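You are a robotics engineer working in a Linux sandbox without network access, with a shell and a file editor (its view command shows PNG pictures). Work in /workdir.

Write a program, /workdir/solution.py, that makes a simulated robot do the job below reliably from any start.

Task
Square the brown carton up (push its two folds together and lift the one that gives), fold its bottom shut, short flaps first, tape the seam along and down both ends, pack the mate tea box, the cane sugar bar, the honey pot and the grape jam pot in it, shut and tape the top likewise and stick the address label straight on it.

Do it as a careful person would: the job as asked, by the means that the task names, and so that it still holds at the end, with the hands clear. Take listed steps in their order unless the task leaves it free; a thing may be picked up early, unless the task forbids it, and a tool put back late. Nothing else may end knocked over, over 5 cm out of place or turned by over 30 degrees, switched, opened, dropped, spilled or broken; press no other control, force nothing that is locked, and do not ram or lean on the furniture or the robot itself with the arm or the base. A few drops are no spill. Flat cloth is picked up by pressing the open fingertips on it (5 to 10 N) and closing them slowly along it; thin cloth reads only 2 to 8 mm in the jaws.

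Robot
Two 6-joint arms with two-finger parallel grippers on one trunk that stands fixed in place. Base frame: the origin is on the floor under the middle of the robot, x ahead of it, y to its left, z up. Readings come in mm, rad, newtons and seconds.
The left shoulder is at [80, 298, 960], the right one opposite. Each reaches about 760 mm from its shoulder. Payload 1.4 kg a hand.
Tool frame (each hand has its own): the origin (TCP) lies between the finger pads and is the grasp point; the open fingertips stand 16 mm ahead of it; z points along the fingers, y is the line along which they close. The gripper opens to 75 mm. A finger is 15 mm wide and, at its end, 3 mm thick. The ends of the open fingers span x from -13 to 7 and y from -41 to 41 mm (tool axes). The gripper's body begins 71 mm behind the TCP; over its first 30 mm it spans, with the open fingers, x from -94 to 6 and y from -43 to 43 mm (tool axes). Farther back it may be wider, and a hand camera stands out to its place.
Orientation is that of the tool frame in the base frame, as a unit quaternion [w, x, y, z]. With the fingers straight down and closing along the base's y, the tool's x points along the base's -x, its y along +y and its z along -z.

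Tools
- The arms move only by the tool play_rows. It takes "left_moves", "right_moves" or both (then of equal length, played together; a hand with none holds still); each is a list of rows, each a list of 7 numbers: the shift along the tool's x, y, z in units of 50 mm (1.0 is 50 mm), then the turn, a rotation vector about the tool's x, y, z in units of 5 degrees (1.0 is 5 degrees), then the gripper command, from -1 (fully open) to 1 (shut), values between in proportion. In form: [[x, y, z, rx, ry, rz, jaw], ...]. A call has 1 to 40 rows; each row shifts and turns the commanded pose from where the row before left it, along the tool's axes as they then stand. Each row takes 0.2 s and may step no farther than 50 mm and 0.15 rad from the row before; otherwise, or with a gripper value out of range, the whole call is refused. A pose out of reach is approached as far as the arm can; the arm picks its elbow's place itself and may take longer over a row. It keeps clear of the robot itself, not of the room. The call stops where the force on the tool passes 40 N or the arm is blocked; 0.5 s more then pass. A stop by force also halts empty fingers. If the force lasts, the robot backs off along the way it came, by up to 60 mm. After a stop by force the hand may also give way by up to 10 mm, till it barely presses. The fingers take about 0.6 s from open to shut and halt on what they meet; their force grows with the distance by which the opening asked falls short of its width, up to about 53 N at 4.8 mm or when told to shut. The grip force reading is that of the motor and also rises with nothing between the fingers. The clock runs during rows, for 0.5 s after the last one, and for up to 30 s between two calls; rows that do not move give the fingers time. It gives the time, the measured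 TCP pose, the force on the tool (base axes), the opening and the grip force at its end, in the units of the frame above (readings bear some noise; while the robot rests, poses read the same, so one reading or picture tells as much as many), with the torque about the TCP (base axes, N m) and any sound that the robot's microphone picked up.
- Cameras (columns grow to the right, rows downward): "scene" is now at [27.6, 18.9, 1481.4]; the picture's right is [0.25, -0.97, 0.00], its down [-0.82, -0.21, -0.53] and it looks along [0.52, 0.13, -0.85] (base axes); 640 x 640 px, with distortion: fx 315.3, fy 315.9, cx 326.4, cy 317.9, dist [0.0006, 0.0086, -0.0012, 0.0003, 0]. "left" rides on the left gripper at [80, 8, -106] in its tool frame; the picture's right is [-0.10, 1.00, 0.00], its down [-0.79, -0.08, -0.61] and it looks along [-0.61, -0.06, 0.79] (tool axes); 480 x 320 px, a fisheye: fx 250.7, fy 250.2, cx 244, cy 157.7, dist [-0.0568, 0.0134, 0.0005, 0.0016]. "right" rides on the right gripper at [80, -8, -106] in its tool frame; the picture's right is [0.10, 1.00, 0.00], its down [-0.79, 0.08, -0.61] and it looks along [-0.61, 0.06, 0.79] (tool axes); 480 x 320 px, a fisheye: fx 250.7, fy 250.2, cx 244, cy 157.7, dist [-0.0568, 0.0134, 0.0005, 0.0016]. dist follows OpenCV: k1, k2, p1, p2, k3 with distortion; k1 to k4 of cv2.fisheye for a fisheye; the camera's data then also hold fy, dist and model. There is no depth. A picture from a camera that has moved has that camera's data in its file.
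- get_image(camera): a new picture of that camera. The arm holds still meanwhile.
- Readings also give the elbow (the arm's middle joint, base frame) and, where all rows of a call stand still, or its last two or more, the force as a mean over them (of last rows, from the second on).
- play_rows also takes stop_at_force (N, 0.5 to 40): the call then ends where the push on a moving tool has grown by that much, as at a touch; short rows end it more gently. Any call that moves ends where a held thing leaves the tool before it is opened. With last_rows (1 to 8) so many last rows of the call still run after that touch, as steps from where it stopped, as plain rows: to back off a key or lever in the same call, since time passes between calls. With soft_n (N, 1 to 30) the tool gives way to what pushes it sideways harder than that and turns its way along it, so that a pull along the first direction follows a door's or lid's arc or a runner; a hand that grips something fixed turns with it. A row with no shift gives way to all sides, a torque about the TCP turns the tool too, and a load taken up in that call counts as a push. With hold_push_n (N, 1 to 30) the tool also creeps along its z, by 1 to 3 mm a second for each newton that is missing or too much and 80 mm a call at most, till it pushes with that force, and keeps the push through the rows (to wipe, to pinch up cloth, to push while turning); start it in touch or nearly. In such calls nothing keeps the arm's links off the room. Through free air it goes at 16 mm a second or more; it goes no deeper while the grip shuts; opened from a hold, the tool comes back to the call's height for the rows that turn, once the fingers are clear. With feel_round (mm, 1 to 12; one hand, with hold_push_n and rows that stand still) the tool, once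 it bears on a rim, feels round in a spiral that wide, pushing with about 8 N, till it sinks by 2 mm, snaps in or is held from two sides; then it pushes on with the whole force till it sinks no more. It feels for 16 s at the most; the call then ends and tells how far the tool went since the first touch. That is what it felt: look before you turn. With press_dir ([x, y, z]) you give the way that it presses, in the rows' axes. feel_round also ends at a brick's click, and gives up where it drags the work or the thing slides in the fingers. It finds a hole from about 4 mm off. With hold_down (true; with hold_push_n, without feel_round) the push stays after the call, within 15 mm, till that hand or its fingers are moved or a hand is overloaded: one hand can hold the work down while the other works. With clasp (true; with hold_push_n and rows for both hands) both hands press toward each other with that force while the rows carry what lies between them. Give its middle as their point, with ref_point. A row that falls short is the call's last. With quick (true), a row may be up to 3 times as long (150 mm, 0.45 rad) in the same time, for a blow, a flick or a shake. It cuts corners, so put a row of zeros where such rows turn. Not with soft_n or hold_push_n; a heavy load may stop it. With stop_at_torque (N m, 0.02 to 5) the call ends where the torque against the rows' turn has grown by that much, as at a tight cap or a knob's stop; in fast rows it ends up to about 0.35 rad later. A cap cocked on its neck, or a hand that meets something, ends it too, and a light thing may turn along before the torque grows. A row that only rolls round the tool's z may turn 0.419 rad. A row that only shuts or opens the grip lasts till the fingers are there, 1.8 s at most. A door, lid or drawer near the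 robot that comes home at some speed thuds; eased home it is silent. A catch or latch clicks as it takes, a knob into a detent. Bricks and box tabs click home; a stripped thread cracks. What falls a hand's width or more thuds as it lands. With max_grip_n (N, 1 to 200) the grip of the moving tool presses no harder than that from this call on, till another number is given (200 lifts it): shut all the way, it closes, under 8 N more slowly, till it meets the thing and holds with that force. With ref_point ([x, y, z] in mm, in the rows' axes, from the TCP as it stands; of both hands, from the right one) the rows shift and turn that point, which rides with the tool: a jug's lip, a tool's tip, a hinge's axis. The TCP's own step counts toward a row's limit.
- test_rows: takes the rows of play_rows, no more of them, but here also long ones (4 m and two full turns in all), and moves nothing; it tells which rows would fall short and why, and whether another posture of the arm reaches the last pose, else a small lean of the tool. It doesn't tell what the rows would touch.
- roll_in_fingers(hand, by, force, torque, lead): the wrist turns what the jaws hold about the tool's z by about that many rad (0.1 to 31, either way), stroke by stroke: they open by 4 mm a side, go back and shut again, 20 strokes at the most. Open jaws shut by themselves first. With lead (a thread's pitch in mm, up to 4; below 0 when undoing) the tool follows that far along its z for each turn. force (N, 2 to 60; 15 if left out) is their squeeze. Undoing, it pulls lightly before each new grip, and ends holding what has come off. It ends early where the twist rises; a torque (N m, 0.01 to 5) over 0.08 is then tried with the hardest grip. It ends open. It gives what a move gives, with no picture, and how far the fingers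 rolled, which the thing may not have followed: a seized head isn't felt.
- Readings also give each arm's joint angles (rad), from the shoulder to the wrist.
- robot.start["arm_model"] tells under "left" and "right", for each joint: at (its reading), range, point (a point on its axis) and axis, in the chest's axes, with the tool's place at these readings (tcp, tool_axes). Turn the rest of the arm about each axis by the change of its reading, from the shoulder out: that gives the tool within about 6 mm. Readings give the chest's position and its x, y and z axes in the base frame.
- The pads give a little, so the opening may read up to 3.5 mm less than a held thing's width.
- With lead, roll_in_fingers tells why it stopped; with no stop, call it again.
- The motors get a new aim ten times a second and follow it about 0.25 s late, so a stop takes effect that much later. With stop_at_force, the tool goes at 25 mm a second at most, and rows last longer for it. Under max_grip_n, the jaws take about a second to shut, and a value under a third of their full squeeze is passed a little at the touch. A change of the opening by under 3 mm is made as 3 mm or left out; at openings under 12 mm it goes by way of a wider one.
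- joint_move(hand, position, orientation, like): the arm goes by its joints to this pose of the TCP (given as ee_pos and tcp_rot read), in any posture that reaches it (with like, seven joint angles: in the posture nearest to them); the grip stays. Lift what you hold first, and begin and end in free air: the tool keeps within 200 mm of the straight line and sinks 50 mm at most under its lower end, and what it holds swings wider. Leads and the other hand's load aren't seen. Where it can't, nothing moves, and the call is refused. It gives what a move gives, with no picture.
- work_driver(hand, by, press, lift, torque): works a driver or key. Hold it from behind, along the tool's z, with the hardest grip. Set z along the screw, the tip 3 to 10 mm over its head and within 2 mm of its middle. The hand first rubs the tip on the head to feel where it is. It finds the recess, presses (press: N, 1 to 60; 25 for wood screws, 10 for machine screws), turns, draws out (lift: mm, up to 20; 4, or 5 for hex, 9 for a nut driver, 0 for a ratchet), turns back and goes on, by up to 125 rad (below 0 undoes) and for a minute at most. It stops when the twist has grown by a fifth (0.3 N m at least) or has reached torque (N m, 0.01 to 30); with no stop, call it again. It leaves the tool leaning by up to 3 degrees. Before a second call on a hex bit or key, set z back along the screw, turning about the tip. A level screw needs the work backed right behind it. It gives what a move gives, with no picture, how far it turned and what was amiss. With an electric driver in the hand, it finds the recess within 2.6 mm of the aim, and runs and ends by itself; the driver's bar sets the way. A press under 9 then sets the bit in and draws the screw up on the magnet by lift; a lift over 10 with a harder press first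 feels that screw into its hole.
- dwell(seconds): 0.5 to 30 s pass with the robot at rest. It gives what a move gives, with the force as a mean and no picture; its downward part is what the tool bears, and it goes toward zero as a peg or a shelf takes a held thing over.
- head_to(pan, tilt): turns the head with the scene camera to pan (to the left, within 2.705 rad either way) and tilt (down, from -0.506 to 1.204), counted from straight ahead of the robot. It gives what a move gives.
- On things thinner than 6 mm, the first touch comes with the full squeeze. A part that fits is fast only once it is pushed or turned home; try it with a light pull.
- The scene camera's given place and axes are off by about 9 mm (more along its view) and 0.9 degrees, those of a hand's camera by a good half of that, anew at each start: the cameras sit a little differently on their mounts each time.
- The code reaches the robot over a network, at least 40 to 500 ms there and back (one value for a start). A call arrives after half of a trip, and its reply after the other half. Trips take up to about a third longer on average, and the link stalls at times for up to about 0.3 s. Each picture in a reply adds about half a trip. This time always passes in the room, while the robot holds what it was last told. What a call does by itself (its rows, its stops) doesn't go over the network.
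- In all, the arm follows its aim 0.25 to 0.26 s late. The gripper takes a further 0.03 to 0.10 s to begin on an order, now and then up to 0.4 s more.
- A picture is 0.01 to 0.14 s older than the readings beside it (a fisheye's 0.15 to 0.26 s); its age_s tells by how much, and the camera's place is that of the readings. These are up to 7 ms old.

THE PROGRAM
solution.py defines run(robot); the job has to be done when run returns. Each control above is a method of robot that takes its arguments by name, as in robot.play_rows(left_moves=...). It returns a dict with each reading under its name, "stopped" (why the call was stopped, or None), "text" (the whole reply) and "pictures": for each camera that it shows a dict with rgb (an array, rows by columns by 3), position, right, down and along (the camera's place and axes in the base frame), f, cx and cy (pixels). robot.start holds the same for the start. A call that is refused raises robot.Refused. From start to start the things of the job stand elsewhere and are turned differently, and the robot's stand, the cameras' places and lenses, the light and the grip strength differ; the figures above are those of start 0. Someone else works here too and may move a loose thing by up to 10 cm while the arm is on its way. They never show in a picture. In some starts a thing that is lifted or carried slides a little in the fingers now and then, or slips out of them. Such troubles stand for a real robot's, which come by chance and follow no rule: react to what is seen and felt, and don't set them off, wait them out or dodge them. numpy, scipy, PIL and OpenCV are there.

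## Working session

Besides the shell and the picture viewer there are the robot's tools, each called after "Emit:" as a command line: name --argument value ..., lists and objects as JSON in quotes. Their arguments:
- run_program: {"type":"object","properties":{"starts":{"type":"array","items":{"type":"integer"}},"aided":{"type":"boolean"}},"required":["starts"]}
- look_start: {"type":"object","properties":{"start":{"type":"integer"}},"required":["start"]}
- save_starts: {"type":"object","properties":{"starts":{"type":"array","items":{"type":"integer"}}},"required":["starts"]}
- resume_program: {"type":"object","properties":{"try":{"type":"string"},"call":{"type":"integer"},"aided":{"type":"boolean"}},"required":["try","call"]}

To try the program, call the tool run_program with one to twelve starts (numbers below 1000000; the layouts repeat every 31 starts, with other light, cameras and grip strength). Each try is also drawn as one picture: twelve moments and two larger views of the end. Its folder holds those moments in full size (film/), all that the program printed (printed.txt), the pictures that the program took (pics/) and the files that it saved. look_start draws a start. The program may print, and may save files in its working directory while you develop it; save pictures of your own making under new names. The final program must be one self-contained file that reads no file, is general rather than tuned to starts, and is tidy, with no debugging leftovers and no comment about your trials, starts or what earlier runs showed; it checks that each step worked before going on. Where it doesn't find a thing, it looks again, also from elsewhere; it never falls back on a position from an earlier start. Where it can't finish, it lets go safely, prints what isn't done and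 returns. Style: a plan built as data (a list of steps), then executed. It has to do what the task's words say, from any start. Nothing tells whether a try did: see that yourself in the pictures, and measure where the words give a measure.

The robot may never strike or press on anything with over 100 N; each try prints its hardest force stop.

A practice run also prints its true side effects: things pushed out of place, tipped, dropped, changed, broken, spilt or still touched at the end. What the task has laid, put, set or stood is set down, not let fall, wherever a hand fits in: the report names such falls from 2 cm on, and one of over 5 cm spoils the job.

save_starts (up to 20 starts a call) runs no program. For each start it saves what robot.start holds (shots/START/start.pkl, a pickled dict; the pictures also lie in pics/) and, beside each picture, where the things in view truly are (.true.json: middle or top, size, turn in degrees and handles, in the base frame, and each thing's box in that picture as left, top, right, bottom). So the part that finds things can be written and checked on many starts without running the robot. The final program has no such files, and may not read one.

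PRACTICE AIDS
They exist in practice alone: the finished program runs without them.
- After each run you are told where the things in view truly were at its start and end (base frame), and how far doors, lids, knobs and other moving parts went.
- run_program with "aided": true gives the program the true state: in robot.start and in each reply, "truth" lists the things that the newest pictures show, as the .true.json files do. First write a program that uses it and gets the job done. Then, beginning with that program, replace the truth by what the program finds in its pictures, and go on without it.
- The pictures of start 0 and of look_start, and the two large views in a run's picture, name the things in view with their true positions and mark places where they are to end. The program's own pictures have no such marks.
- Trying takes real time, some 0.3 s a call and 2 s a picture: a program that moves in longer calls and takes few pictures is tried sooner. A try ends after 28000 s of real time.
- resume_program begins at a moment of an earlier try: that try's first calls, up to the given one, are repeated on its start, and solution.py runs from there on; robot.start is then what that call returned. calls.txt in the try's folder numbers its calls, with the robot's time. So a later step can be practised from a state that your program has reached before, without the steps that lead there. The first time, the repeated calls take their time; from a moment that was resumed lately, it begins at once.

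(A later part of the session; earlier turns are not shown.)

```bash
cd /workdir; cat src/10_geometry.py src/20_arm.py src/30_motion.py
```

```text
import copy
from functools import partial

import cv2
import numpy as np
from scipy.optimize import least_squares
from scipy.sparse.csgraph import dijkstra
from scipy.spatial.transform import Rotation

# ---------------------------------------------------------------- geometry
# Lengths are in mm and forces in N. Joint angles are in rad, all other angles in degrees.

DEG = np.pi / 180
X, Y, Z = np.eye(3)


def vec(*parts):
    return np.array(parts, float)


def unit(v):
    v = np.asarray(v, float)
    return v / np.linalg.norm(v, axis=-1, keepdims=True)


def norm(v):
    return np.linalg.norm(v, axis=-1)


def wrap(angle, period=360):
    return (angle + period / 2) % period - period / 2


def heading(angle):
    return rot_z(angle)[..., 0]


def bearing(v):
    return np.arctan2(v[1], v[0]) / DEG


def spin(axis, angle):
    """Rotation matrices about the x, y or z axis (0, 1, 2), for one angle or an array of them."""
    angle = np.asarray(angle, float) * DEG
    i, j = (axis + 1) % 3, (axis + 2) % 3
    m = np.zeros(angle.shape + (3, 3))
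    m[..., axis, axis] = 1
    m[..., i, i] = m[..., j, j] = np.cos(angle)
    m[..., j, i] = np.sin(angle)
    m[..., i, j] = -np.sin(angle)
    return m


def rot_x(angle):
    return spin(0, angle)


def rot_y(angle):
    return spin(1, angle)


def rot_z(angle):
    return spin(2, angle)


def from_rotvec(w):
    return Rotation.from_rotvec(w).as_matrix()


def to_rotvec(m):
    return Rotation.from_matrix(m).as_rotvec()


def grid(*ranges):
    """All combinations of the values, as one flat array for each range."""
    return [a.ravel() for a in np.meshgrid(*[np.asarray(r, float) for r in ranges], indexing="ij")]


def pointing(head, tilt=0, lean=0, roll=0):
    """Fingers down, tips swung toward the heading by tilt and to its left by lean, then rolled."""
    return rot_z(head) @ rot_x(lean) @ rot_y(180 - np.asarray(tilt)) @ rot_z(roll)


def outside(excess):
    return norm(np.maximum(excess, 0)) + np.minimum(excess.max(-1), 0)


class Box:
    """An obstacle. The first `work` spheres of a hand, counted from its fingertips, may touch it."""

    def __init__(self, centre, size, axes=np.eye(3), work=0):
        self.centre, self.half = np.asarray(centre, float), np.asarray(size, float) / 2
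        self.axes, self.work = axes, work

    def distance(self, points):
        return outside(np.abs((points - self.centre) @ self.axes) - self.half)


class Can:
    """An upright cylinder as an obstacle."""

    work = 0

    def __init__(self, centre, radius, height):
        self.centre, self.half = centre, vec(radius, height / 2)

    def distance(self, points):
        off = points - self.centre
        return outside(np.stack([norm(off[..., :2]), np.abs(off[..., 2])], -1) - self.half)


class Balls:
    """An obstacle made of spheres."""

    work = 0

    def __init__(self, centres, radii):
        self.centres, self.radii = centres, radii

    def distance(self, points):
        square = (points ** 2).sum(-1)[..., None] + (self.centres ** 2).sum(-1) - 2 * points @ self.centres.T
        return (np.sqrt(np.maximum(square, 0)) - self.radii).min(-1)


# ---------------------------------------------------------------- arm model

HANDS = ("left", "right")
SIDE = {"left": 1, "right": -1}
OTHER = {"left": "right", "right": "left"}
UPPER_ARM, FOREARM, FOREARM_BEND, WRIST_LINK = 264.0, np.hypot(245, 60), np.arctan2(60, 245), 74.0
WRIST_TO_TCP = vec(44, 0, 166.3)
JOINT_LOW = vec(-2.58, -1.535, 0.035, -1.535, -1.535, -2.059)
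JOINT_HIGH = vec(2.58, 2.059, 3.054, 1.535, 1.535, 2.059)
STIFFNESS = vec(80, 80, 80, 10, 10, 10)
TIP = vec(-3, 0, 16)
FULL_OPENING = 75.0
TRUNK = [Box((0, 0, 724), (348, 888, 312)), Box((0, 0, 1200), (70, 70, 700)),
         Balls(np.array([(46.0, -300, 953), (46, 300, 953)]), vec(85, 85))]

FINGER_BALLS = np.array([(x, y, z, r) for xs, y, z, r in (
    ((-9, 3), 2, 12, 3.5), ((-17, -8, 1), 4, -4, 6), ((-27, -15, -2), 7, -25, 9), ((-40, -22, -7), 13, -52, 14))
    for x in xs], float)
PALM_BALLS = np.array([(x, y, -82, 14) for x in (-80, -55, -30, -8) for y in (-31, 0, 31)] + [
    (-44, 0, -110, 30), (-44, 0, -140, 30), (-44, 0, -170, 32), (0, 0, -131, 10), (20, 0, -128, 10), (40, 0, -125, 10),
    (60, 0, -122, 10), (90, 0, -116, 20)], float)
TIPS, FINGERS = 4, 2 * len(FINGER_BALLS)


# The joints truly stand off their readings by OFFSET, and each arm's base by SHIFT; set_offset gives both.
OFFSET = {hand: np.zeros(6) for hand in HANDS}
SHIFT = {hand: np.zeros(3) for hand in HANDS}
HOME = vec(0, 25, 85, 70, 0, 0) * DEG


def set_offset(hand, offset):
    """The arm is mounted so that its offsets do not move the tool in the home posture."""
    OFFSET[hand], SHIFT[hand] = offset, forward(hand, HOME)[0] - forward(hand, HOME + offset)[0]


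def misreading(hand, q):
    """How far the joints are from their readings, with what the links bend more than in the home posture."""
    def levers(q):
        (shoulder, elbow, wrist, centre), (base, _, _, axes) = links(hand, q)
        return (centre + axes @ vec(10, 0, 66) - np.array([shoulder, elbow, wrist])) @ base[:, 0]

    return OFFSET[hand] + np.r_[0, (levers(q) - levers(HOME)) * vec(3, -2, 6) * DEG / 1000, 0, 0]


def arm_base(hand):
    return vec(60, 300 * SIDE[hand], 960) + SHIFT[hand]


def links(hand, q):
    """Shoulder, elbow, wrist and wrist centre, and the frames after joints 1, 4, 5 and 6."""
    q = np.asarray(q, float) / DEG
    base = rot_z(q[..., 0])
    shoulder = arm_base(hand) + base @ vec(20, 0, 0)
    elbow = shoulder + base @ rot_y(q[..., 1]) @ vec(0, 0, UPPER_ARM)
    fore = base @ rot_y(q[..., 1] + q[..., 2] - 90)
    wrist = elbow + fore @ vec(245, 0, 60)
    pitched = fore @ rot_y(q[..., 3])
    centre = wrist + pitched @ vec(WRIST_LINK, 0, 0)
    yawed = pitched @ rot_z(q[..., 4])
    return (shoulder, elbow, wrist, centre), (base, pitched, yawed, yawed @ rot_x(q[..., 5]) @ rot_y(90))


def forward(hand, q):
    points, frames = links(hand, q)
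    return points[3] + frames[3] @ WRIST_TO_TCP, frames[3]


def place_of(hand, q, at=TIP):
    point, axes = forward(hand, q)
    return point + axes @ at


def inverse(hand, point, axes, at=TIP):
    """Joint angles that bring the tool's point `at` to a pose, and their margin to the limits (degrees)."""
    c = point - axes @ (WRIST_TO_TCP + at) - arm_base(hand)
    q0 = np.arctan2(c[..., 1], c[..., 0])
    m = rot_z(-q0 / DEG) @ axes @ rot_y(-90)
    q4 = np.arcsin(np.clip(m[..., 1, 0], -1, 1))
    pitch = np.arctan2(-m[..., 2, 0], m[..., 0, 0])
    rest = rot_z(-q4 / DEG) @ rot_y(-pitch / DEG) @ m
    q5 = np.arctan2(rest[..., 2, 1], rest[..., 1, 1])
    out = np.hypot(c[..., 0], c[..., 1]) - 20 - WRIST_LINK * np.cos(pitch)
    up = c[..., 2] + WRIST_LINK * np.sin(pitch)
    span = np.hypot(out, up)
    bend = np.arccos(np.clip((span ** 2 - UPPER_ARM ** 2 - FOREARM ** 2) / (2 * UPPER_ARM * FOREARM), -1, 1))
    q1 = np.arctan2(out, up) - np.arctan2(FOREARM * np.sin(bend), UPPER_ARM + FOREARM * np.cos(bend))
    q2 = bend + FOREARM_BEND
    q = np.stack([q0, q1, q2, pitch - q1 - q2 + np.pi / 2, q4, q5], -1)
    return q, np.minimum(joint_margin(q - OFFSET[hand]), (UPPER_ARM + FOREARM - 4 - span) * 0.6)


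def joint_limits(hand, margin):
    return JOINT_LOW + (vec(0, 0, 23, 0, 0, 0) + margin) * DEG + OFFSET[hand], JOINT_HIGH - margin * DEG + OFFSET[hand]


def within_reach(hand, q, margin=1.5):
    return np.clip(q, *joint_limits(hand, margin))


def nearest(hand, point, axes, at=TIP):
    """As inverse, but the attitude gives way where a joint is at its limit."""
    def miss(q):
        reached, attitude = forward(hand, q)
        return np.r_[reached + attitude @ at - point, 15 * (attitude - axes).ravel()]

    return least_squares(miss, within_reach(hand, inverse(hand, point, axes, at)[0], 3), bounds=joint_limits(hand, 3)).x


def backed(hand, q, by):
    point, axes = forward(hand, q)
    return nearest(hand, point + axes @ TIP + by, axes)


def touching(point, normal, axes):
    """Where the middle of the shut fingertips is when they touch a face at this point."""
    return point + normal * (np.abs(normal @ axes) @ vec(8, 2.5, 0))[..., None]


def joint_margin(q):
    return np.minimum(q - JOINT_LOW, JOINT_HIGH - q).min(-1) / DEG


def jacobian(hand, q, point):
    """Speed (m/rad) of a point that rides with the tool, above the tool's rate of turn."""
    (shoulder, elbow, wrist, centre), (base, pitched, yawed, _) = links(hand, q)
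    origins = np.array([arm_base(hand), shoulder, elbow, wrist, centre, centre])
    axes = np.array([Z, base[:, 1], base[:, 1], base[:, 1], pitched[:, 2], yawed[:, 0]])
    return np.vstack([np.cross(axes, point - origins).T / 1000, axes.T])


def loaded(hand, q, force, at=TIP):
    """The joint command under which the soft arm stands at q and pushes with this force."""
    point, axes = forward(hand, q)
    return q + jacobian(hand, q, point + axes @ at)[:3].T @ force / STIFFNESS


def body(hand, q, opening, extra=None):
    """Centres and radii of spheres that fill the fingers, the hand, what it holds and the arm."""
    fingers = np.repeat(FINGER_BALLS, 2, axis=0)
    fingers[:, 1] = (fingers[:, 1] + opening / 2) * np.tile([1, -1], len(FINGER_BALLS))
    tool = np.vstack([fingers, PALM_BALLS] + ([] if extra is None else [extra]))
    (shoulder, elbow, wrist, centre), (_, pitched, _, axes) = links(hand, q)
    riding = centre[..., None, :] + (tool[:, :3] + WRIST_TO_TCP) @ np.swapaxes(axes, -1, -2)
    arm = [centre + 45 * pitched[..., 2], centre + pitched @ vec(5, 0, 76), wrist + 25 * pitched[..., 2], wrist]
    arm += [wrist + (elbow - wrist) * t for t in (0.25, 0.5, 0.75, 1)]
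    arm += [elbow + (shoulder - elbow) * t for t in (0.25, 0.5)]
    return np.concatenate([riding, np.stack(arm, -2)], -2), np.r_[tool[:, 3], 34, 34, 36, 38, 40, 42, 45, 50, 50, 50]


def clearance(hand, q, opening, obstacles, extra=None):
    centres, radii = body(hand, q, opening, extra)
    least = np.full(centres.shape[:-2], 200.0)
    for obstacle in obstacles:
        gap = obstacle.distance(centres) - radii
        least = np.minimum(least, gap[..., obstacle.work:].min(-1))
    for part in TRUNK:
        least = np.minimum(least, (part.distance(centres) - radii)[..., :-2].min(-1))
    return least


def strain(margin, gap, roomy=22):
    """How poor a posture is: 0 with ample room, 1 with little, over 20 out of reach or in collision."""
    return (np.maximum(0, 1 - margin / 14) ** 2 * 2 + 40 * (margin < 2.5) + 10 * np.maximum(0, -margin)
            + np.maximum(0, 1 - gap / roomy) ** 2 * 3 + 20 * (gap < 0))


class Path:
    """The easiest joint path through stations of (points, attitudes to choose from, obstacles, dislike).

    A rigid path makes the same choice at every station. Its strain is that of its worst posture."""

    def __init__(self, hand, stations, opening=0, at=TIP, extra=None, stride=35, roomy=22, rigid=False):
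        self.hand, self.opening, self.extra = hand, opening, extra
        solved = [inverse(hand, point, axes.reshape(-1, 3, 3), at) for point, axes, _, _ in stations]
        least = np.min([margin for _, margin in solved], axis=0) if rigid else None
        layers = []
        for (q, margin), (_, _, obstacles, dislike) in zip(solved, stations):
            reach = least if rigid else margin
            keep = np.flatnonzero(reach >= min(2.5, reach.max()))
            cost = strain(margin[keep], clearance(hand, q[keep], opening, obstacles, extra), roomy)
            layers.append((q[keep], keep, cost, cost + (dislike + np.zeros(len(q)))[keep]))
        total, back = layers[0][3], []
        for (before, *_), (q, _, _, cost) in zip(layers, layers[1:]):
            if rigid:
                back.append(np.arange(len(q)))
                total = total + cost + 30 * (np.abs(q - before).max(-1) > stride * DEG)
            else:
                jump = np.abs(q[:, None] - before[None]).max(-1) / DEG / stride
                through = total + jump ** 2 + 30 * (jump > 1)
                back.append(through.argmin(1))
                total = through.min(1) + cost
        picks = [int(total.argmin())]
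        for step in back[::-1]:
            picks.insert(0, step[picks[0]])
        self.q = np.array([layer[0][i] for layer, i in zip(layers, picks)])
        self.picks = [int(layer[1][i]) for layer, i in zip(layers, picks)]
        self.cost = total.min() / len(layers)
        self.strain = max(layer[2][i] for layer, i in zip(layers, picks))
        self.strain += 30 * (np.abs(np.diff(self.q, axis=0)) > stride * DEG).any()

    def balls(self, index):
        centres, radii = body(self.hand, self.q[index], self.opening, self.extra)
        return Balls(centres, radii + 6)


def pair_paths(stations, **options):
    """Paths for both hands through their stations that also keep the arms apart."""
    def beside(hand, other):
        return Path(hand, [(point, axes, obstacles + [other.balls(i)], dislike) for i, (point, axes, obstacles, dislike)
                           in enumerate(stations[hand])], **options)

    pairs = []
    for first in HANDS:
        second = beside(OTHER[first], Path(first, stations[first], **options))
        pairs.append({first: beside(first, second), OTHER[first]: second})
        pairs[-1][OTHER[first]] = beside(OTHER[first], pairs[-1][first])
    return min(pairs, key=lambda pair: sum(path.strain + path.cost for path in pair.values()))


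# ---------------------------------------------------------------- motion


class Trouble(Exception):
    """A step did not work."""


class Arms:
    """Moves the two arms along paths of true joint angles, and keeps the aims that the motors were last given."""

    def __init__(self, robot):
        self.robot, self.reply = robot, robot.start
        self.aim = {hand: self.read(hand) for hand in HANDS}
        self.asked = {hand: min(self.opening(hand), FULL_OPENING) for hand in HANDS}
        self.load = {hand: None for hand in HANDS}
        self.adrift = {hand: False for hand in HANDS}
        self.heard = ""

    def call(self, name, **arguments):
        try:
            reply = getattr(self.robot, name)(**arguments)
        except self.robot.Refused as refusal:
            raise Trouble(f"the robot refused a move ({refusal})") from None
        if "left_ee_pos" in reply:
            self.reply = reply
        self.heard += reply.get("heard", "")
        return reply

    def sounds(self):
        """What was heard since this was last asked."""
        heard, self.heard = self.heard, ""
        return heard

    def read(self, hand):
        w, x, y, z = self.reply[hand + "_tcp_rot"]
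        axes = Rotation.from_quat([x, y, z, w]).as_matrix()
        return inverse(hand, self.reply[hand + "_ee_pos"] + SHIFT[hand], axes, at=0)[0]

    def pose(self, hand):
        return forward(hand, self.joints(hand))

    def tip(self, hand, at=TIP):
        point, axes = self.pose(hand)
        return point + axes @ at

    def opening(self, hand):
        return self.reply[hand + "_gripper_width"]

    def joints(self, hand):
        return self.read(hand) + misreading(hand, self.read(hand))

    def aimed(self, hand):
        return self.aim[hand] + misreading(hand, self.aim[hand])

    def balls(self, hand, q=None):
        q = self.joints(hand) if q is None else q
        return Balls(*body(hand, q, self.opening(hand), self.extra(hand)))

    def extra(self, hand):
        return self.load[hand] and self.load[hand].balls

    def bearing_load(self, hand, q):
        load = self.load[hand]
        return q if load is None else loaded(hand, q, Z * load.weight, load.centre)

    def play(self, paths, pace=30):
        """Plays joint paths of equal length, at most `pace` mm a row."""
        paths = {hand: np.vstack([self.aim[hand]] + [within_reach(hand, self.bearing_load(hand, q)) - misreading(hand, q)
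                                                     for q in np.atleast_2d(path)]) for hand, path in paths.items()}
        counts = np.max([rows_needed(hand, path, pace) for hand, path in paths.items()], axis=0)
        aims = {hand: np.vstack([np.linspace(a, b, n + 1)[1:] for a, b, n in zip(path, path[1:], counts)])
                for hand, path in paths.items()}
        for first in range(0, counts.sum(), 40):
            self.send({hand: aims[hand][first:first + 40] for hand in aims})

    def send(self, aims, **options):
        before = dict(self.aim)
        try:
            reply = self.call("play_rows", **{hand + "_moves": self.rows(hand, aims[hand]) for hand in aims}, **options)
        except Trouble:
            self.aim = before
            raise
        short = any(hand + " hand out of reach, approached as far as the arm can" in reply for hand in aims)
        if reply["stopped"] or short:
            for hand in aims:
                self.aim[hand], self.adrift[hand] = self.read(hand), True
            raise Trouble(reply["stopped"] or "a pose was out of reach")

    def anchor(self, hand):
        """After a stop the robot's aim is uncertain; a joint move in free air sets it anew."""
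        self.aim[hand], self.adrift[hand] = self.read(hand), False
        self.call("joint_move", hand=hand, position=list(self.reply[hand + "_ee_pos"]),
                  orientation=list(self.reply[hand + "_tcp_rot"]), like=list(self.reply[hand + "_joint angles"]))

    def rows(self, hand, aims):
        rows = []
        for aim in aims:
            (last_point, last_axes), (point, axes) = forward(hand, self.aim[hand]), forward(hand, aim)
            rows.append([*(last_axes.T @ (point - last_point) / 50).tolist(),
                         *(to_rotvec(last_axes.T @ axes) / (5 * DEG)).tolist(),
                         float(1 - 2 * self.asked[hand] / FULL_OPENING)])
            self.aim[hand] = aim
        return rows

    def grip(self, opening, *hands, **options):
        self.asked.update(dict.fromkeys(hands, opening))
        self.send({hand: [self.aim[hand]] * 4 for hand in hands}, **options)

    def settle(self, goals, within=1.5, at=TIP):
        """Friction leaves a soft arm off its aim; this aims beyond until the point `at` is where the postures put it."""
        for _ in range(4):
            ways = {hand: place_of(hand, q, at) - self.tip(hand, at) for hand, q in goals.items()}
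            if max(map(norm, ways.values())) < within:
                break
            self.play({hand: self.unloaded(hand, self.aimed(hand)) + np.clip(q - self.joints(hand), -0.04, 0.04) * 0.8
                       for hand, q in goals.items()}, 8)

    def unloaded(self, hand, q):
        return 2 * q - self.bearing_load(hand, q)

    def relax(self, *hands):
        self.play({hand: self.joints(hand) for hand in hands}, pace=12)

    def shift(self, ways, pace=15):
        """Moves the fingertips of each hand straight from where they are."""
        parts = np.linspace(0, 1, int(max(map(norm, ways.values())) / 20) + 2)[1:]
        self.play({hand: [backed(hand, self.joints(hand), by * part) for part in parts] for hand, by in ways.items()}, pace)

    def travel(self, hand, goal, obstacles, opening=None, pace=45, trailing=None):
        """Takes one arm through free air to a posture, round the obstacles and the other arm."""
        if opening is not None:
            self.asked[hand] = opening
        if self.adrift[hand]:
            self.anchor(hand)
        obstacles = obstacles + [self.balls(OTHER[hand])]
        widest, extra = max(self.asked[hand], self.opening(hand)), self.extra(hand) if trailing is None else trailing
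        self.play({hand: route(hand, self.joints(hand), goal, widest, obstacles, extra)}, pace)

    def is_parked(self, hand):
        return np.abs(self.joints(hand) - parked(hand)).max() < 0.12

    def park(self, hand, obstacles):
        if not self.is_parked(hand):
            self.travel(hand, parked(hand), obstacles)

    def begin(self, starts, obstacles, opening=None):
        """Brings the hands to these postures; an arm that is in the way, or has no posture, is parked first."""
        def room(hand):
            return clearance(hand, starts[hand], FULL_OPENING, [self.balls(OTHER[hand])], self.extra(hand))

        hands = sorted(starts, key=room, reverse=True)
        if len(hands) == 1 or room(hands[0]) < 30:
            self.park(OTHER[hands[0]], obstacles)
        for hand in hands:
            self.travel(hand, starts[hand], obstacles, opening)


def rows_needed(hand, path, pace):
    points, axes = forward(hand, np.linspace(path[:-1], path[1:], 9))
    shift = 8 * norm(np.diff(points, axis=0)).max(0)
    turn = 8 * norm(np.diff(axes, axis=0).reshape(8, -1, 9)).max(0) / np.sqrt(2)
    sweep = np.abs(np.diff(path, axis=0)).max(1)
    return np.ceil(np.maximum(shift / pace, np.maximum(turn, sweep) / min(0.12, pace * 0.004)) + 1e-6).astype(int)


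def parked(hand):
    return inverse(hand, vec(260, 440 * SIDE[hand], 1030), pointing(35 * SIDE[hand], 15))[0]


def route(hand, start, goal, opening, obstacles, extra):
    """The cheapest chain of straight joint moves; the links between candidates are checked only when needed."""
    nodes = [start, goal]
    for end in (start, goal):
        point, axes = forward(hand, end)
        inward = unit((arm_base(hand) - point) * vec(1, 1, 0))
        for away in (Z, -axes[:, 2], unit(Z + inward), unit(Z - axes[:, 2])):
            for far in (60, 130, 220):
                nodes.append(within_reach(hand, inverse(hand, point + away * far, axes, at=0)[0]))
    random = np.random.default_rng(0)
    between = start + (goal - start) * random.uniform(0, 1, (60, 1))
    nodes += list(within_reach(hand, between + random.normal(vec(0, -0.5, 0, 0, 0, 0), 0.4, (60, 6))))
    nodes = np.array(nodes)
    gaps = clearance(hand, nodes, opening, obstacles, extra)
    usable = gaps > 15
    usable[:2] = True
    nodes, ends = nodes[usable], gaps[:2]
    length = norm((nodes[:, None] - nodes[None]) * vec(450, 450, 350, 200, 200, 120))
    cost, known = length + 30, np.eye(len(nodes), dtype=bool)
    for _ in range(300):
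        before = dijkstra(cost, indices=0, return_predecessors=True)[1]
        chain = [1]
        while chain[0]:
            chain.insert(0, before[chain[0]])
        fresh = [(a, b) for a, b in zip(chain, chain[1:]) if not known[a, b]]
        if not fresh:
            break
        for a, b in fresh:
            q = np.linspace(nodes[a], nodes[b], int(length[a, b] / 16) + 3)
            wanted = np.full(len(q), 30.0)
            for end, gap in zip((start, goal), ends):
                wanted = np.minimum(wanted, gap - 1 + 0.15 * norm(forward(hand, q)[0] - forward(hand, end)[0]))
            lack = np.maximum(0, wanted - clearance(hand, q, opening, obstacles, extra))
            cost[a, b] = cost[b, a] = length[a, b] + 30 + lack.max() ** 2 * 4 + lack.sum() * 3
            known[a, b] = known[b, a] = True
    return nodes[chain[1:]]
```

```bash
cd /workdir; cat src/40_things.py src/70_job.py src/66_label_plans.py src/78_label_steps.py
```

```text
# ---------------------------------------------------------------- the things of the job

TABLE = 740.0
LENGTH, WIDTH, HEIGHT, FLAP, CARD = 224.0, 154.0, 101.0, 75.0, 4.0
GYRATION = 130.0
GOODS = {"tea": (95, 52, 42), "sugar": (80, 48, 36), "honey": (52, 52, 46), "jam": (52, 52, 46)}
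POTS = ("honey", "jam")


def solids(name, pose):
    """The obstacles that a thing makes at this x, y and yaw."""
    axes = rot_z(pose[2])

    def at(x, y, z):
        return vec(*pose[:2], TABLE) + axes @ vec(x, y, z)

    if name in POTS:
        return [Can(at(0, 0, 23), 26, 46)]
    if name in GOODS:
        return [Box(at(0, 0, GOODS[name][2] / 2), GOODS[name], axes)]
    return {"label": [Box(at(26, 0, 37), (118, 120, 75), axes), Box(at(0, 0, 74), (114, 76, 2), axes)],
            "gun": [Can(at(0, 0, 29), 53, 58), Box(at(-121, -32, 24), (122, 24, 48), axes),
                    Box(at(-60, -30, 29), (50, 50, 58), axes), Box(at(85, -32, 28), (100, 28, 56), axes @ rot_z(-38))],
            "leaflet": [Box(at(92, 0, 120), (50, 430, 330), axes @ rot_y(30))]}[name]


class Bench(list):
    """The obstacles that these things make on a table with this near edge and these sides."""

    def __init__(self, poses, near, right, left):
        super().__init__(solid for name, pose in poses.items() for solid in solids(name, pose))
        self.near, self.right, self.left = near, right, left

    def crowding(self, carton, roomy, inset=0):
        """How poor a place is for the carton, whose middle has to be `inset` from the table's edge."""
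        return strain(90, carton.room(self), roomy) + 30 * (carton.centre[0] < self.near + inset)


class Carton:
    """The carton: its middle, its axes (x along the long walls, z through the ends) and its corner angle.

    Flap angles count from open (0) to shut (90), for the ends +z and -z and the walls +x, -x, +y and -y."""

    def __init__(self, centre, axes, upper=(0, 0, 0, 0), lower=(0, 0, 0, 0), corner=90):
        self.centre, self.axes, self.corner = np.asarray(centre, float), axes, corner
        self.upper, self.lower = list(upper), list(lower)

    def but(self, **changes):
        return Carton(**{**vars(self), **changes})

    def folded(self, angles):
        """The same carton with the upper flaps of this dict at their angles."""
        return self.but(upper=[angles.get(index, angle) for index, angle in enumerate(self.upper)])

    def shut(self, angle=90):
        return self.but(upper=[angle] * 4)

    def half_round(self, axis):
        """The same carton, described in axes that are turned half round their x (0) or z (2)."""
        if axis == 2:
            order = (1, 0, 3, 2)
            return Carton(self.centre, self.axes @ rot_z(180), *[[end[k] for k in order] for end in (self.upper, self.lower)], self.corner)
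        order = (0, 1, 3, 2)
        return Carton(self.centre, self.axes @ rot_x(180), *[[end[k] for k in order] for end in (self.lower, self.upper)], 180 - self.corner)

    def facing(self):
        """The same carton, described so that its wall 3 is the nearer long one."""
        return self.half_round(2) if self.axes[:, 0] @ heading(-45) < 0 else self

    def is_taped(self):
        """Whether its lower end is shut."""
        return max(self.lower) > 80

    def seam_gap(self):
        return WIDTH - FLAP * np.sin(vec(*self.upper[2:]) * DEG).sum()

    def place(self, x=0.0, y=0.0, z=0.0):
        return self.centre + np.stack(np.broadcast_arrays(x, y, z), -1) @ self.axes.T

    def wall(self, index):
        """Middle, outward normal and width of a wall."""
        sign, across = (1, -1)[index % 2], self.axes @ heading(self.corner)
        if index < 2:
            return self.centre + sign * self.axes[:, 0] * LENGTH / 2, sign * np.cross(across, self.axes[:, 2]), WIDTH
        return self.centre + sign * across * WIDTH / 2, sign * self.axes[:, 1], LENGTH

    def flap(self, index, angle, end=1):
        """Middle of the hinge, direction from it to the free edge and outward normal of a flap."""
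        middle, normal, _ = self.wall(index)
        up, cos, sin = self.axes[:, 2] * end, np.cos(angle * DEG), np.sin(angle * DEG)
        return middle + up * (HEIGHT / 2 - CARD * (index < 2)), up * cos - normal * sin, normal * cos + up * sin

    def boxes(self, work=(), skip=(), by=TIPS):
        """The panels as obstacles. Walls are numbered 0 to 3, upper flaps 4 to 7 and lower flaps 8 to 11."""
        parts = []
        for index in range(4):
            middle, normal, width = self.wall(index)
            parts.append((middle, normal, self.axes[:, 2], width + CARD, HEIGHT))
        for end, angles in ((1, self.upper), (-1, self.lower)):
            for index, angle in enumerate(angles):
                hinge, along, normal = self.flap(index, angle, end)
                parts.append((hinge + along * FLAP / 2, normal, along, self.wall(index)[2] - 6, FLAP))
        return [Box(middle, (CARD, width, length), np.column_stack([normal, np.cross(along, normal), along]),
                    by * (k in work)) for k, (middle, normal, along, width, length) in enumerate(parts) if k not in skip]

    def outline(self):
        """Points along the edges of all panels."""
        along = np.linspace(-1, 1, 7)
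        rim = np.array([(0, a, b) for a in along for b in (-1, 1)] + [(0, a, 0) for a in (-1, 0, 1)])
        return np.vstack([box.centre + rim * box.half @ box.axes.T for box in self.boxes()])

    def room(self, things):
        points = self.outline()
        return min(thing.distance(points).min() for thing in things)

    def rested(self, above=0.0):
        return self.but(centre=self.centre + Z * (TABLE + CARD / 2 + above - self.outline()[:, 2].min()))


def lying(front, yaw, corner):
    """The carton on the long wall whose middle is at `front`. Its end +z is the bottom."""
    axes = rot_z(yaw) @ rot_x(90)
    return Carton(vec(*front[:2], TABLE + CARD / 2) + axes @ heading(corner) * WIDTH / 2, axes, corner=corner)


def standing(x, y, yaw, **state):
    return Carton(vec(x, y, 0), rot_z(yaw), **state).rested()


def nudged(flat, spot, inward):
    """The states of the flat carton after each 20 mm that a fingertip pushes its edge at this spot."""
    states = [flat]
    for _ in range(6):
        now = states[-1]
        push = now.axes @ inward
        lever = np.cross(now.axes @ spot, push)[2] / GYRATION
        step = 20 / (1 + lever ** 2)
        states.append(now.but(centre=now.centre + push * step, axes=rot_z(lever * step / GYRATION / DEG) @ now.axes))
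    return states


def pitched(tube, angle):
    """The lying tube with its bottom end lifted by this angle."""
    hinge, along, _ = tube.flap(3, 0, -1)
    edge, turn = hinge + along * FLAP, from_rotvec(np.cross(tube.axes[:, 2], Z) * angle * DEG)
    return tube.but(centre=edge + turn @ (tube.centre - edge), axes=turn @ tube.axes)


def carried(first, last, above=15.0):
    """The states of the carton as it is lifted, turned and set down again."""
    turn = to_rotvec(last.axes @ first.axes.T)
    steps = int(max(norm(turn) / (18 * DEG), norm(last.centre - first.centre) / 60, 1)) + 2
    return [first] + [first.but(centre=first.centre + (last.centre - first.centre) * part,
                                axes=from_rotvec(turn * part) @ first.axes).rested(above)
                      for part in np.linspace(0, 1, steps)] + [last]


def crosswise(carton):
    """The level direction across the carton's long walls that points to the left."""
    return carton.axes[:, 1] * np.sign(carton.axes[1, 1])


def tumbled(first, goal, spot, hanging):
    """The states of the carton as it is lifted at a spot till it hangs at this angle, and rolled down on its next side."""
    feet = np.array([point for point in goal.outline() if point[2] < TABLE + 8])
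    edge, falling, rising = feet[(feet @ np.cross(crosswise(goal), Z)).argmin()], [], []
    for angle in np.linspace(hanging, 90, int((90 - hanging) / 12) + 2):
        back = from_rotvec(crosswise(goal) * (angle - 90) * DEG)
        falling.append(goal.but(centre=edge + back @ (goal.centre - edge), axes=back @ goal.axes))
    swing = bearing(crosswise(goal)) - bearing(crosswise(first))
    for part in np.linspace(0, 1, 7):
        axes = rot_z(swing * part) @ from_rotvec(crosswise(first) * hanging * part * DEG) @ first.axes
        place = first.place(*spot) + (falling[0].place(*spot) - first.place(*spot)) * part
        rising.append(first.but(centre=place - axes @ spot, axes=axes).rested(min(14, 30 * part)))
    return rising + falling


# ---------------------------------------------------------------- keeping track of things

TABLE_SPOTS = np.column_stack(grid((420, 620), (-450, -150, 150, 450)))


class Job:
    """The robot, and what it knows of the things on the table."""

    def __init__(self, arms, eyes):
        self.arms, self.eyes = arms, eyes
        self.poses, self.table, self.carton, self.guesses = {}, None, None, []
        self.gun_home = self.gun_ready = self.label_on = None
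        self.packed, self.attempt = [], 0

    def around(self, *skip):
        skip += tuple(load.name for load in self.arms.load.values() if load)
        return Bench({name: pose for name, pose in self.poses.items() if name not in skip}, *self.table)

    def everything(self, *skip):
        return FLOOR + self.around(*skip) + self.carton.boxes() if self.carton else UNKNOWN_ROOM

    def park(self):
        for hand in sorted(HANDS, key=lambda hand: -self.arms.tip(hand)[2]):
            self.arms.park(hand, self.everything())

    def expect(self, *states):
        """Notes how the carton should stand after the next move, and how else it may."""
        self.guesses = [*states, self.carton]

    def look_at_carton(self):
        self.carton = (self.guesses or [self.carton])[0]
        self.park()
        self.carton, self.guesses = self.eyes.carton(self.guesses or [self.carton]), []
        return self.carton

    def views(self, near):
        """Pictures of the table: from the head, and then from above its parts, beginning at `near`."""
        self.park()
        yield self.eyes.look()
        for spot in sorted([near, *TABLE_SPOTS], key=lambda spot: norm(spot - near)):
            cost, path = easiest(vantage_path(hand, self.eyes.mounts[hand], spot, self.everything())
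                                 for hand in HANDS if not self.arms.load[hand])
            if cost < 10:
                self.arms.begin({path.hand: path.q[0]}, self.everything(), FULL_OPENING)
                yield self.eyes.look(path.hand)

    def locate(self, name):
        for view in self.views(self.poses.get(name, vec(500, 0))[:2]):
            sights = find_things(view, [name], self.carton, self.poses)
            if sights:
                self.poses |= sights
                return sights[name]
        raise Trouble(f"the {name} is nowhere to be seen")

    def confirm(self, name, hand, within):
        """Finds a thing's pose more exactly from the hand that is about to take it."""
        pose, shown = LOOKS[name].confirm(self.eyes.look(hand), self.poses[name])
        if shown < 0.4 or norm(pose[:2] - self.poses[name][:2]) > within:
            raise Trouble(f"the {name} is not where it was")
        self.poses[name] = pose


def survey(job):
    """Calibrates the arms and cameras on the things that lie about, and finds them all."""
    arms, eyes = job.arms, job.eyes

    def take_stock(view):
        sights = find_things(view, LOOKS)
        if "flat" not in sights:
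            raise Trouble("the flat carton is not to be seen")
        x, y, yaw = sights["flat"] = right_way_round(view, sights["flat"])
        job.poses = {name: pose for name, pose in sights.items() if name != "flat"} | {"leaflet": find_leaflet(view)}
        job.table, job.carton = find_table(view), lying(vec(x, y, 0) - heading(yaw) * WIDTH / 2, yaw, 2)
        return sights

    job.park()
    arms.call("head_to", pan=HEAD_PANS[job.attempt % len(HEAD_PANS)], tilt=HEAD_TILT)
    views = [eyes.raw("scene")]
    sights = take_stock(views[0])
    for hand in HANDS:
        for posture in SURVEY_POSTURES[hand]:
            arms.travel(hand, vec(*posture) * DEG, job.everything())
            views.append(eyes.raw(hand))
        arms.park(hand, job.everything())
    if eyes.calibrate(views, {name: sights[name] for name in LANDMARKS if name in sights}) < 0.3:
        raise Trouble("the cameras do not agree on where things are")
    for name in sorted(LOOKS.keys() - take_stock(eyes.look()).keys()):
        job.locate(name)
# ---------------------------------------------------------------- ways of handling the label
# Its stops tell how far the fingertips are behind and above their grip on the label, and their tilt.

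FEEDER_TOP, LABEL_ASIDE = TABLE + 75, 28
PEELING = ((54, 11, 78), (22, 2, 78), (0, 0, 78), (0, 9, 78), (4, 26, 78), (19, 46, 78), (40, 71, 78))
STICKING = ((0, 100, 72), (-6, 65, 72), (-6, 45, 72), (-4, 25, 70), (0, 10, 68), (3, 4, 66), (12, 5, 66), (25, 6, 66),
            (45, 15, 66), (53, 60, 66))
DROOPING_LABEL = np.array([(x, 0, z, 30) for x in (-15, 15) for z in (50, 90)], float)


def label_paths(pose, carton, obstacles):
    """One hand peels the label off by its free end and lays it on the carton, far end first; the other pins it there."""
    swing, roll, less = grid(range(-75, 76, 15), (90, 270), (0, 8, 16, 24))
    grip = np.column_stack([np.full(len(swing), -43), -swing * 0.3, np.zeros(len(swing))])
    dislike, near = (swing / 30) ** 2 + less / 10, obstacles + carton.boxes(work=range(4, 8), by=FINGERS)

    def stations(middle, yaw, stops, less):
        return [(middle + grip @ rot_z(yaw).T - heading(yaw + swing) * back + Z * high,
                 pointing(yaw + swing, tilt - less, 0, roll), near, dislike) for back, high, tilt in stops]

    both = (stations(vec(*pose[:2], FEEDER_TOP - 1), pose[2], PEELING, less)
            + stations(carton.place(0, LABEL_ASIDE, TOP), bearing(carton.axes[:, 0]), STICKING, 0))
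    _, lay = easiest(Path(hand, both, 14, stride=360, roomy=10, rigid=True) for hand in HANDS)
    head, tilt, roll = grid(range(0, 360, 45), (0, 15, 30), range(0, 360, 90))
    axes, near = pointing(head, tilt, 0, roll), obstacles + carton.boxes(work=range(4, 8)) + [lay.balls(len(PEELING) + 5)]
    pin = Path(OTHER[lay.hand], [(carton.place(x, LABEL_ASIDE, TOP + high), axes, near, tilt / 30)
                                 for x, high in ((38, 60), (38, 16), (38, 0), (12, 0))], 0, roomy=20, rigid=True)
    return effort([lay, pin]), lay, pin


def wiping_path(pose, carton, obstacles):
    """The shut fingertips are drawn along the label, stroke beside stroke."""
    tilt, roll = grid((10, 25, 40), (90, 270))
    axes, near = pointing(pose[2], tilt, 0, roll), obstacles + carton.boxes(work=range(4, 8))
    stations = [(vec(*pose[:2], carton.centre[2] + TOP + high) + rot_z(pose[2]) @ vec(x, y, 0), axes, near, abs(tilt - 25) / 30)
                for y in (-9, 9, -27, 27) for x, high in ((48, 16), (48, 0), (-52, 0), (-52, 16))]
    return easiest(Path(hand, stations, 0, roomy=10, rigid=True) for hand in HANDS)
# ---------------------------------------------------------------- steps with the label


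def find_label_on_carton(job):
    job.park()
    middle = job.carton.centre[:2]
    pose, shown = STUCK_LABEL.find(job.eyes.look(), middle - 90, middle + 90)
    if shown < 0.3:
        raise Trouble("the label is not on the carton")
    yaw = bearing(job.carton.axes[:, 0])
    job.label_on = vec(*pose[:2], yaw + wrap(pose[2] - yaw, 180))
    return job.label_on


def stick_label(job):
    """Peels the label off its feeder and lays it on the carton's top."""
    arms = job.arms
    if job.label_on is not None:
        return
    pose = job.locate("label")
    obstacles = FLOOR + job.around("label") + solids("label", pose)[:1]
    lay, pin = sound(label_paths(pose, job.carton.shut(), obstacles), "stick the label on")
    hand, helper, (peeling, sticking) = lay.hand, pin.hand, np.split(lay.q, [len(PEELING)])
    arms.begin({hand: peeling[0]}, job.everything(), 24)
    for q in peeling[1:3]:
        arms.play({hand: q}, 10)
        arms.settle({hand: q})
    arms.grip(0, hand)
    arms.play({hand: peeling[3:]}, 8)
    arms.travel(hand, sticking[0], job.everything(), pace=25, trailing=DROOPING_LABEL)
    for q in sticking[1:6]:
        arms.play({hand: q}, 8)
        arms.settle({hand: q})
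    arms.travel(helper, pin.q[0], job.everything(), 0)
    arms.play({helper: pin.q[1]}, 12)
    arms.play({helper: [loaded(helper, q, -Z * 4) for q in pin.q[2:]]}, 8)
    arms.grip(10, hand)
    arms.play({hand: sticking[6:]}, 6)
    arms.relax(helper)
    arms.shift({helper: Z * 60})
    find_label_on_carton(job)


def smooth_label(job):
    arms = job.arms
    path, = sound(wiping_path(job.label_on, job.carton.shut(), FLOOR + job.around()), "smooth the label down")
    hand = path.hand
    arms.begin({hand: path.q[0]}, job.everything(), 0)
    for above, first, last, off in path.q.reshape(-1, 4, 6):
        arms.play({hand: [above, first]}, 10)
        arms.play({hand: [loaded(hand, q, -Z * 3) for q in (first, last)]}, 10)
        arms.play({hand: off}, 10)
    arms.shift({hand: Z * 40})
    if abs(find_label_on_carton(job)[2] - bearing(job.carton.axes[:, 0])) > 10:
        raise Trouble("the label is not straight")
```

```bash
cd /workdir; ls runs/107_start5 runs/107_start5/film; cat runs/107_start5/out.txt | cut -c1-220 | tail -40; cat dev/lib.py; cat dev/z.py; cat dev/vis.py
```

```text
runs/107_start5:
calls.txt
film
film.png
log.pkl
out.txt
pics
printed.txt
solution.py

runs/107_start5/film:
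00_0s.png
01_50s.png
02_104s.png
03_147s.png
04_230s.png
05_340s.png
06_442s.png
07_512s.png
08_571s.png
09_630s.png
10_688s.png
11_746s.png
#237 find gun right [741 -275   88] 0.15 [-14  16   6]
#240 find gun left [696 -258  129] 0.00 [-60  33  47]
#243 find gun right [417 -273  325] 0.00 [-339   18 -117]
#246 find gun left [677  63 188] 0.00 [-78 354 106]
#248 find gun left [417 -273    0] 0.00 [-339   18  -82]
#248 TROUBLE tape the bottom: the gun is nowhere to be seen [('succeeds', 2632), ('ready_gun', 2160), ('locate', 1807)]
== #252 free_hands done t=628 cpu 0
#254 LOOK 278/0.95 C[456 -32 868] yaw -27 up [ 0  0 57] corner 90 U[92 77 52 55] L[0 0 0 0] ERR [ 0 -1  1] 0 0 [  5 -10   0   2] l[-377  331  147] F[-11  -1   6] w75
#255 find tea scene [576 330   2] 0.91 [-4  1 -1]
#255 find sugar scene [395 321  38] 0.76 [-2  3 -1]
#255 find honey scene [360 -394    0] 0.94 [-2 -1  0]
#255 find jam scene [630 -318    0] 0.76 [-6  2  0]
#255 find label scene [687 105   9] 0.85 [-2  1  0]
#255 find gun scene [745 -277   76] 0.14 [-11  14  -6]
== #255 take_stock_again done t=629 cpu 3
#257 find gun scene [744 -276   76] 0.14 [-11  15  -6]
#260 find gun right [741 -274   88] 0.13 [-15  17   6]
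#263 find gun left [696 -259  129] 0.00 [-60  32  47]
#266 find gun right [417 -273  325] 0.00 [-339   18 -117]
#269 find gun left [677  63 212] 0.00 [-78 354 130]
#271 find gun left [417 -273    0] 0.00 [-339   18  -82]
#271 TROUBLE tape the bottom: the gun is nowhere to be seen [('succeeds', 2632), ('ready_gun', 2160), ('locate', 1807)]
== #275 free_hands done t=687 cpu 0
#277 LOOK 279/0.95 C[456 -32 868] yaw -27 up [ 0  0 57] corner 90 U[92 77 52 55] L[0 0 0 0] ERR [ 0 -1  1] 0 1 [  5 -10   0   2] l[-376  331  147] F[-11  -1   6] w75
#278 find tea scene [577 330   2] 0.91 [-3  1 -1]
#278 find sugar scene [395 320  37] 0.75 [-2  2 -2]
#278 find honey scene [360 -394    0] 0.95 [-2 -1  0]
#278 find jam scene [630 -318    0] 0.79 [-6  2  0]
#278 find label scene [687 105   9] 0.85 [-2  1  0]
#278 find gun scene [744 -277   76] 0.14 [-11  14  -6]
== #278 take_stock_again done t=688 cpu 3
#280 find gun scene [744 -277   76] 0.14 [-11  14  -6]
#283 find gun right [741 -274   88] 0.14 [-15  17   6]
#286 find gun left [695 -255  129] 0.00 [-61  36  47]
#289 find gun right [417 -273  325] 0.00 [-339   18 -117]
#292 find gun left [677  63 188] 0.00 [-78 354 106]
#294 find gun left [417 -273    0] 0.00 [-339   18  -82]
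#294 TROUBLE tape the bottom: the gun is nowhere to be seen [('succeeds', 2632), ('ready_gun', 2160), ('locate', 1807)]
== #298 free_hands done t=745 cpu 0
GAVE UP tape the bottom
import glob,pickle,numpy as np
np.set_printoptions(precision=1,suppress=True,linewidth=170)
exec(''.join(open(f).read() for f in sorted(glob.glob('/workdir/src/*.py'))))
def LOG(n): return pickle.load(open(glob.glob('/workdir/runs/%03d_*'%n)[0]+'/log.pkl','rb'))
def Q(r,h): return np.delete(r[h+'_joint angles'],2)
import json,time
def truth(i):
    T={}
    for c in ['scene','left','right']:
        for t in json.load(open(f'/workdir/shots/{i}/pics/000_{c}.true.json'))['things']: T.setdefault(t['name'],t)
    return T
TN={'tea':'mate tea box','sugar':'cane sugar bar','honey':'honey pot','jam':'grape jam pot','label':'address label','gun':'red tape gun'}
def layout(i):
    """flat carton, poses"""
    T=truth(i); P={k:vec(*(T[n]['centre']+rot_z(T[n]['yaw'])@vec(32,9.5,0)*(k=='gun'))[:2],T[n]['yaw']+90*(k=='label')) for k,n in TN.items() if n in T}
    P.update({k:vec(*v) for k,v in json.load(open('/workdir/dev/extra.json')).get(str(i),{}).items() if k not in P and k!='table'})
    t=T['brown carton inside']; R=rot_z(t['yaw']); return lying(np.array(t['top'])+R@vec(0,44.5,0),t['yaw'],2),P
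def around(P,*skip): return [s for k,p in P.items() if k not in skip for s in solids(k,p)]
def POSE(r,h):
    w,x,y,z=r[h+'_tcp_rot']; return np.array(r[h+'_ee_pos'],float),Rotation.from_quat([x,y,z,w]).as_matrix()
def Q(r,h): return inverse(h,*POSE(r,h),at=0)[0]
def RUN(n,s=None): return pickle.load(open(glob.glob('/workdir/runs/%03d_start%s'%(n,'*' if s is None else s))[0]+'/log.pkl','rb'))['log']
def dump(n,s,first,last,hands=HANDS):
    for e in RUN(n,s):
        if first<=e['n']<=last and e['name']!='get_image':
            r=e['reply']; o='#%d t%.0f'%(e['n'],r['time_s'])
            for h in hands:
                p,R=POSE(r,h); ap,aR=e['aim'][h]
                o+=' | %s tip%s aim%s F%s z%s w%.0f'%(h[0],(p+R@TIP).round().astype(int),(ap+aR@TIP-p-R@TIP).round().astype(int),np.round(r[h+'_ft_force']).astype(int),(R[:,2]*10).round().astype(int),r[h+'_gripper_width'])
            print(o,r.get('heard',''))
import base64
def thaw(v):
    if isinstance(v,list): return [thaw(x) for x in v]
        d={k:thaw(x) for k,x in v.items() if k!='__c'}
        if '__c' not in v: return d
        o=object.__new__(globals()[v['__c']]); o.__dict__.update(d); return o
    return v
def SNAP(e):
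    d=thaw(pickle.loads(base64.b64decode(e['snap']))); off=d['_cal'][0]
    for h in HANDS: set_offset(h,off[h])
    return d
def dump(n,s,first,last,hands=HANDS):
    for e in RUN(n,s):
        if first<=e['n']<=last and e['name']!='get_image':
            d=SNAP(e); a=object.__new__(Arms); a.reply=e['reply']; a.aim=e['aim']; a.load=d['_load']; r=a.reply; o='#%d t%.0f'%(e['n'],r['time_s'])
            for h in hands:
                o+=' | %s%s lag%s F%s M%s w%.0f'%(h[0],a.tip(h).round().astype(int),(place_of(h,a.aimed(h))-a.tip(h)).round().astype(int),a.push(h).round().astype(int),np.round(r[h+'_ft_force']).astype(int),r[h+'_gripper_width'])
            print(o.replace('  ',' ').replace('  ',' ').replace('[ ','['),r.get('heard',''),(r.get('stopped') or '')[:40])
def arms_of(e):
    d=SNAP(e); a=object.__new__(Arms); a.reply=e['reply']; a.aim=e['aim']; a.load=d['_load']; ey=object.__new__(Eyes); ey.arms=a; _,ey.errors,ey.mounts=d['_cal']; return a,ey,d
def view_of(e,cam=None):
    a,ey,d=arms_of(e); cam=cam or list(e['pictures'])[0]; a.call=lambda *x,**k:{'pictures':e['pictures']}; return ey.look(cam),a,d
def table(i):
    n,r,l=json.load(open('/workdir/dev/extra.json'))[str(i)]['table']; P=layout(i)[1]
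    if l-r<1270: m=np.clip((l+r)/2,-150,100); r,l=min(r,m-640),max(l,m+640)
    return round((n-12)/50)*50,r,l
def failed(i):
    P,c,t=pickle.load(open(f'/tmp/fail_{i}.pkl','rb')); return P,Carton(**c),t
def cs(c): return 'C%s yaw %.0f'%(c.centre.round().astype(int),bearing(c.axes[:,0]) if abs(c.axes[2,0])<.7 else bearing(crosswise(c))-90)
FRICTION = vec(0.5, 0.8, 0.8, 0.1, 0.08, 0.08)
def _push(self, hand, at=TIP):
    q = self.joints(hand)
    torque = STIFFNESS * (self.aimed(hand) - self.bearing_load(hand, q))
    lever = jacobian(hand, q, self.tip(hand, at))[:3].T
    return np.linalg.lstsq(lever / FRICTION[:, None], torque / FRICTION, rcond=None)[0]
Arms.push=_push
def I(v): return str(np.round(v).astype(int)).replace('  ',' ').replace('  ',' ').replace('[ ','[')
"""z.py cols half width  run_start:n,n,n ... : scene crops round the carton"""
from vis import *
import sys
ims=[]; cols,half,width=map(int,sys.argv[1:4])
for a in sys.argv[4:]:
    r,ns=a.split(':'); n,s=r.split('_'); L=RUN(int(n),s)
    for k in map(int,ns.split(',')):
        e=[e for e in L if e['pictures'] and e['n']<=k][-1]; cam=list(e['pictures'])[0]; v=View(e['pictures'][cam]); im=v.rgb
        if cam=='scene':
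            d=SNAP(e); u=v.project(d['carton'].centre+Z*30).astype(int); im=im[max(0,u[1]-half):u[1]+half,max(0,u[0]-half):u[0]+half]
        im=cv2.resize(np.ascontiguousarray(im),None,fx=width/im.shape[1],fy=width/im.shape[1],interpolation=cv2.INTER_CUBIC); cv2.putText(im,'%s #%d'%(r,e['n']),(3,14),0,.5,(255,255,0),1); ims.append(im)
mont(ims,cols)
from lib import *
CORN=np.array([(a,b,c) for a in(-.5,.5) for b in(-.5,.5) for c in(-.5,.5)])
EDG=[(i,j) for i in range(8) for j in range(i) if bin(i^j).count('1')==1]
def wire(im,v,box,col=(255,0,255),s=1):
    c=box.centre+(CORN*2*box.half)@box.axes.T
    for i,j in EDG: cv2.polylines(im,[(((v.project(np.linspace(c[i],c[j],8))+.5)*s-.5)*16).clip(-1e5,1e5).astype(np.int32)],False,col,1,cv2.LINE_AA,4)
def big(v,s=2): return cv2.resize(np.ascontiguousarray(v.rgb),None,fx=s,fy=s,interpolation=cv2.INTER_CUBIC)
def mont(ims,cols,name='a',width=None):
    if width: ims=[cv2.resize(i,None,fx=width/i.shape[1],fy=width/i.shape[1],interpolation=cv2.INTER_AREA if width<i.shape[1] else cv2.INTER_CUBIC) for i in ims]
    ims=[np.dstack([i]*3) if i.ndim==2 else i for i in ims]
    H=max(i.shape[0] for i in ims); W=max(i.shape[1] for i in ims); M=np.zeros((H*((len(ims)+cols-1)//cols),W*cols,3),np.uint8)
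    for k,i in enumerate(ims): M[k//cols*H:k//cols*H+i.shape[0],k%cols*W:k%cols*W+i.shape[1]]=i
    cv2.imwrite('/workdir/v/%s.png'%name,M[:,:,::-1]); print(M.shape)
from scipy.optimize import least_squares
def START(i): return pickle.load(open(f'/workdir/shots/{i}/start.pkl','rb'))
def true_view(i,cam):
    v=View(START(i)['pictures'][cam]); T=json.load(open(f'/workdir/shots/{i}/pics/000_{cam}.true.json'))['things']; H,W=v.rgb.shape[:2]
    obs=[(t['centre']+(CORN*t['size'])@rot_z(t['yaw']).T,np.array(t['box'],float)) for t in T if 'box' in t and len(t.get('size',()))==3]
    def res(x):
        w=v.moved(x); r=[]
        for c,b in obs:
            u=w.project(c); r+=list((np.r_[u.min(0),u.max(0)]-b)*((b>1)&(b<vec(W,H,W,H)-2)))
        return np.r_[r,x/vec(8,8,8,1,1,1)*(.4 if cam=='scene' else .1)]
    f=least_squares(res,np.zeros(6),loss='soft_l1'); w=v.moved(f.x); w.err=f.x; w.rms=np.sqrt((f.fun**2).mean()); w.n=len(obs); return w
def rect(c,yaw,a,b,z): return [vec(*c[:2],z)+rot_z(yaw)@vec(i*a/2,j*b/2,0) for i,j in((1,1),(-1,1),(-1,-1),(1,-1))]
def known_edges(T):
    E={}; t=T['inside'] if 'inside' in T else T['brown carton inside']; yaw=t['yaw']; c=np.array(t['top'])+rot_z(yaw)@vec(75,44.5,0)
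    E['card']=rim(rect(c,yaw,370,251,751),10)
    for k,n in(('honey','honey pot'),('jam','grape jam pot')):
        if n in T: E[k]=rim(vec(*T[n]['centre'][:2],785)+heading(np.arange(0,360,18))*25.5)
    t=T['address label']; E['white']=rim(rect(t['centre'],t['yaw'],76,114,815))
    return E
def cam_fit(v,E,about=None,spread=(10,10,10,3,3,3)):
    tn=tones_of(v); M={k:likeness(tn,k) for k in E}
    return refine(lambda x:[(v.moved(x,about),M[k],E[k]) for k in E],np.zeros(6),spread,(20,16,12,8,5,3,2,2))
def dots(im,v,E,s=1,col=(255,0,255)):
    for e in (E.values() if isinstance(E,dict) else [E]):
        for u in v.project(e[:,0]): cv2.circle(im,tuple((((u+.5)*s-.5)*16).clip(-1e5,1e5).astype(int).tolist()),12,col,-1,cv2.LINE_AA,4)
def topdown(v,origin,R,xs,ys,z,px=1.):
    x,y=np.meshgrid(np.arange(*xs,px),np.arange(ys[1],ys[0],-px)); P=vec(*origin[:2],0)+np.stack([x,y,0*x+z],-1)@R.T
    return sample(np.ascontiguousarray(v.rgb),v.project(P))
TN={'tea':'mate tea box','sugar':'cane sugar bar','honey':'honey pot','jam':'grape jam pot','label':'address label','gun':'red tape gun'}
def tru(T):
    o={}; t=T.get('inside') or T.get('brown carton inside')
    if t: o['flat']=vec(*(np.array(t['top'])+rot_z(t['yaw'])@vec(75,44.5,0))[:2],t['yaw'])
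    for k,n in TN.items():
        if n in T: o[k]=vec(*(T[n]['centre']+rot_z(T[n]['yaw'])@vec(28,9.5,0)*(k=='gun'))[:2],T[n]['yaw']+90*(k=='label'))
    return o
def perr(k,p,t): d=p-t; d[2]=wrap(d[2],{'gun':360,'honey':.01,'jam':.01}.get(k,180)); return d
```

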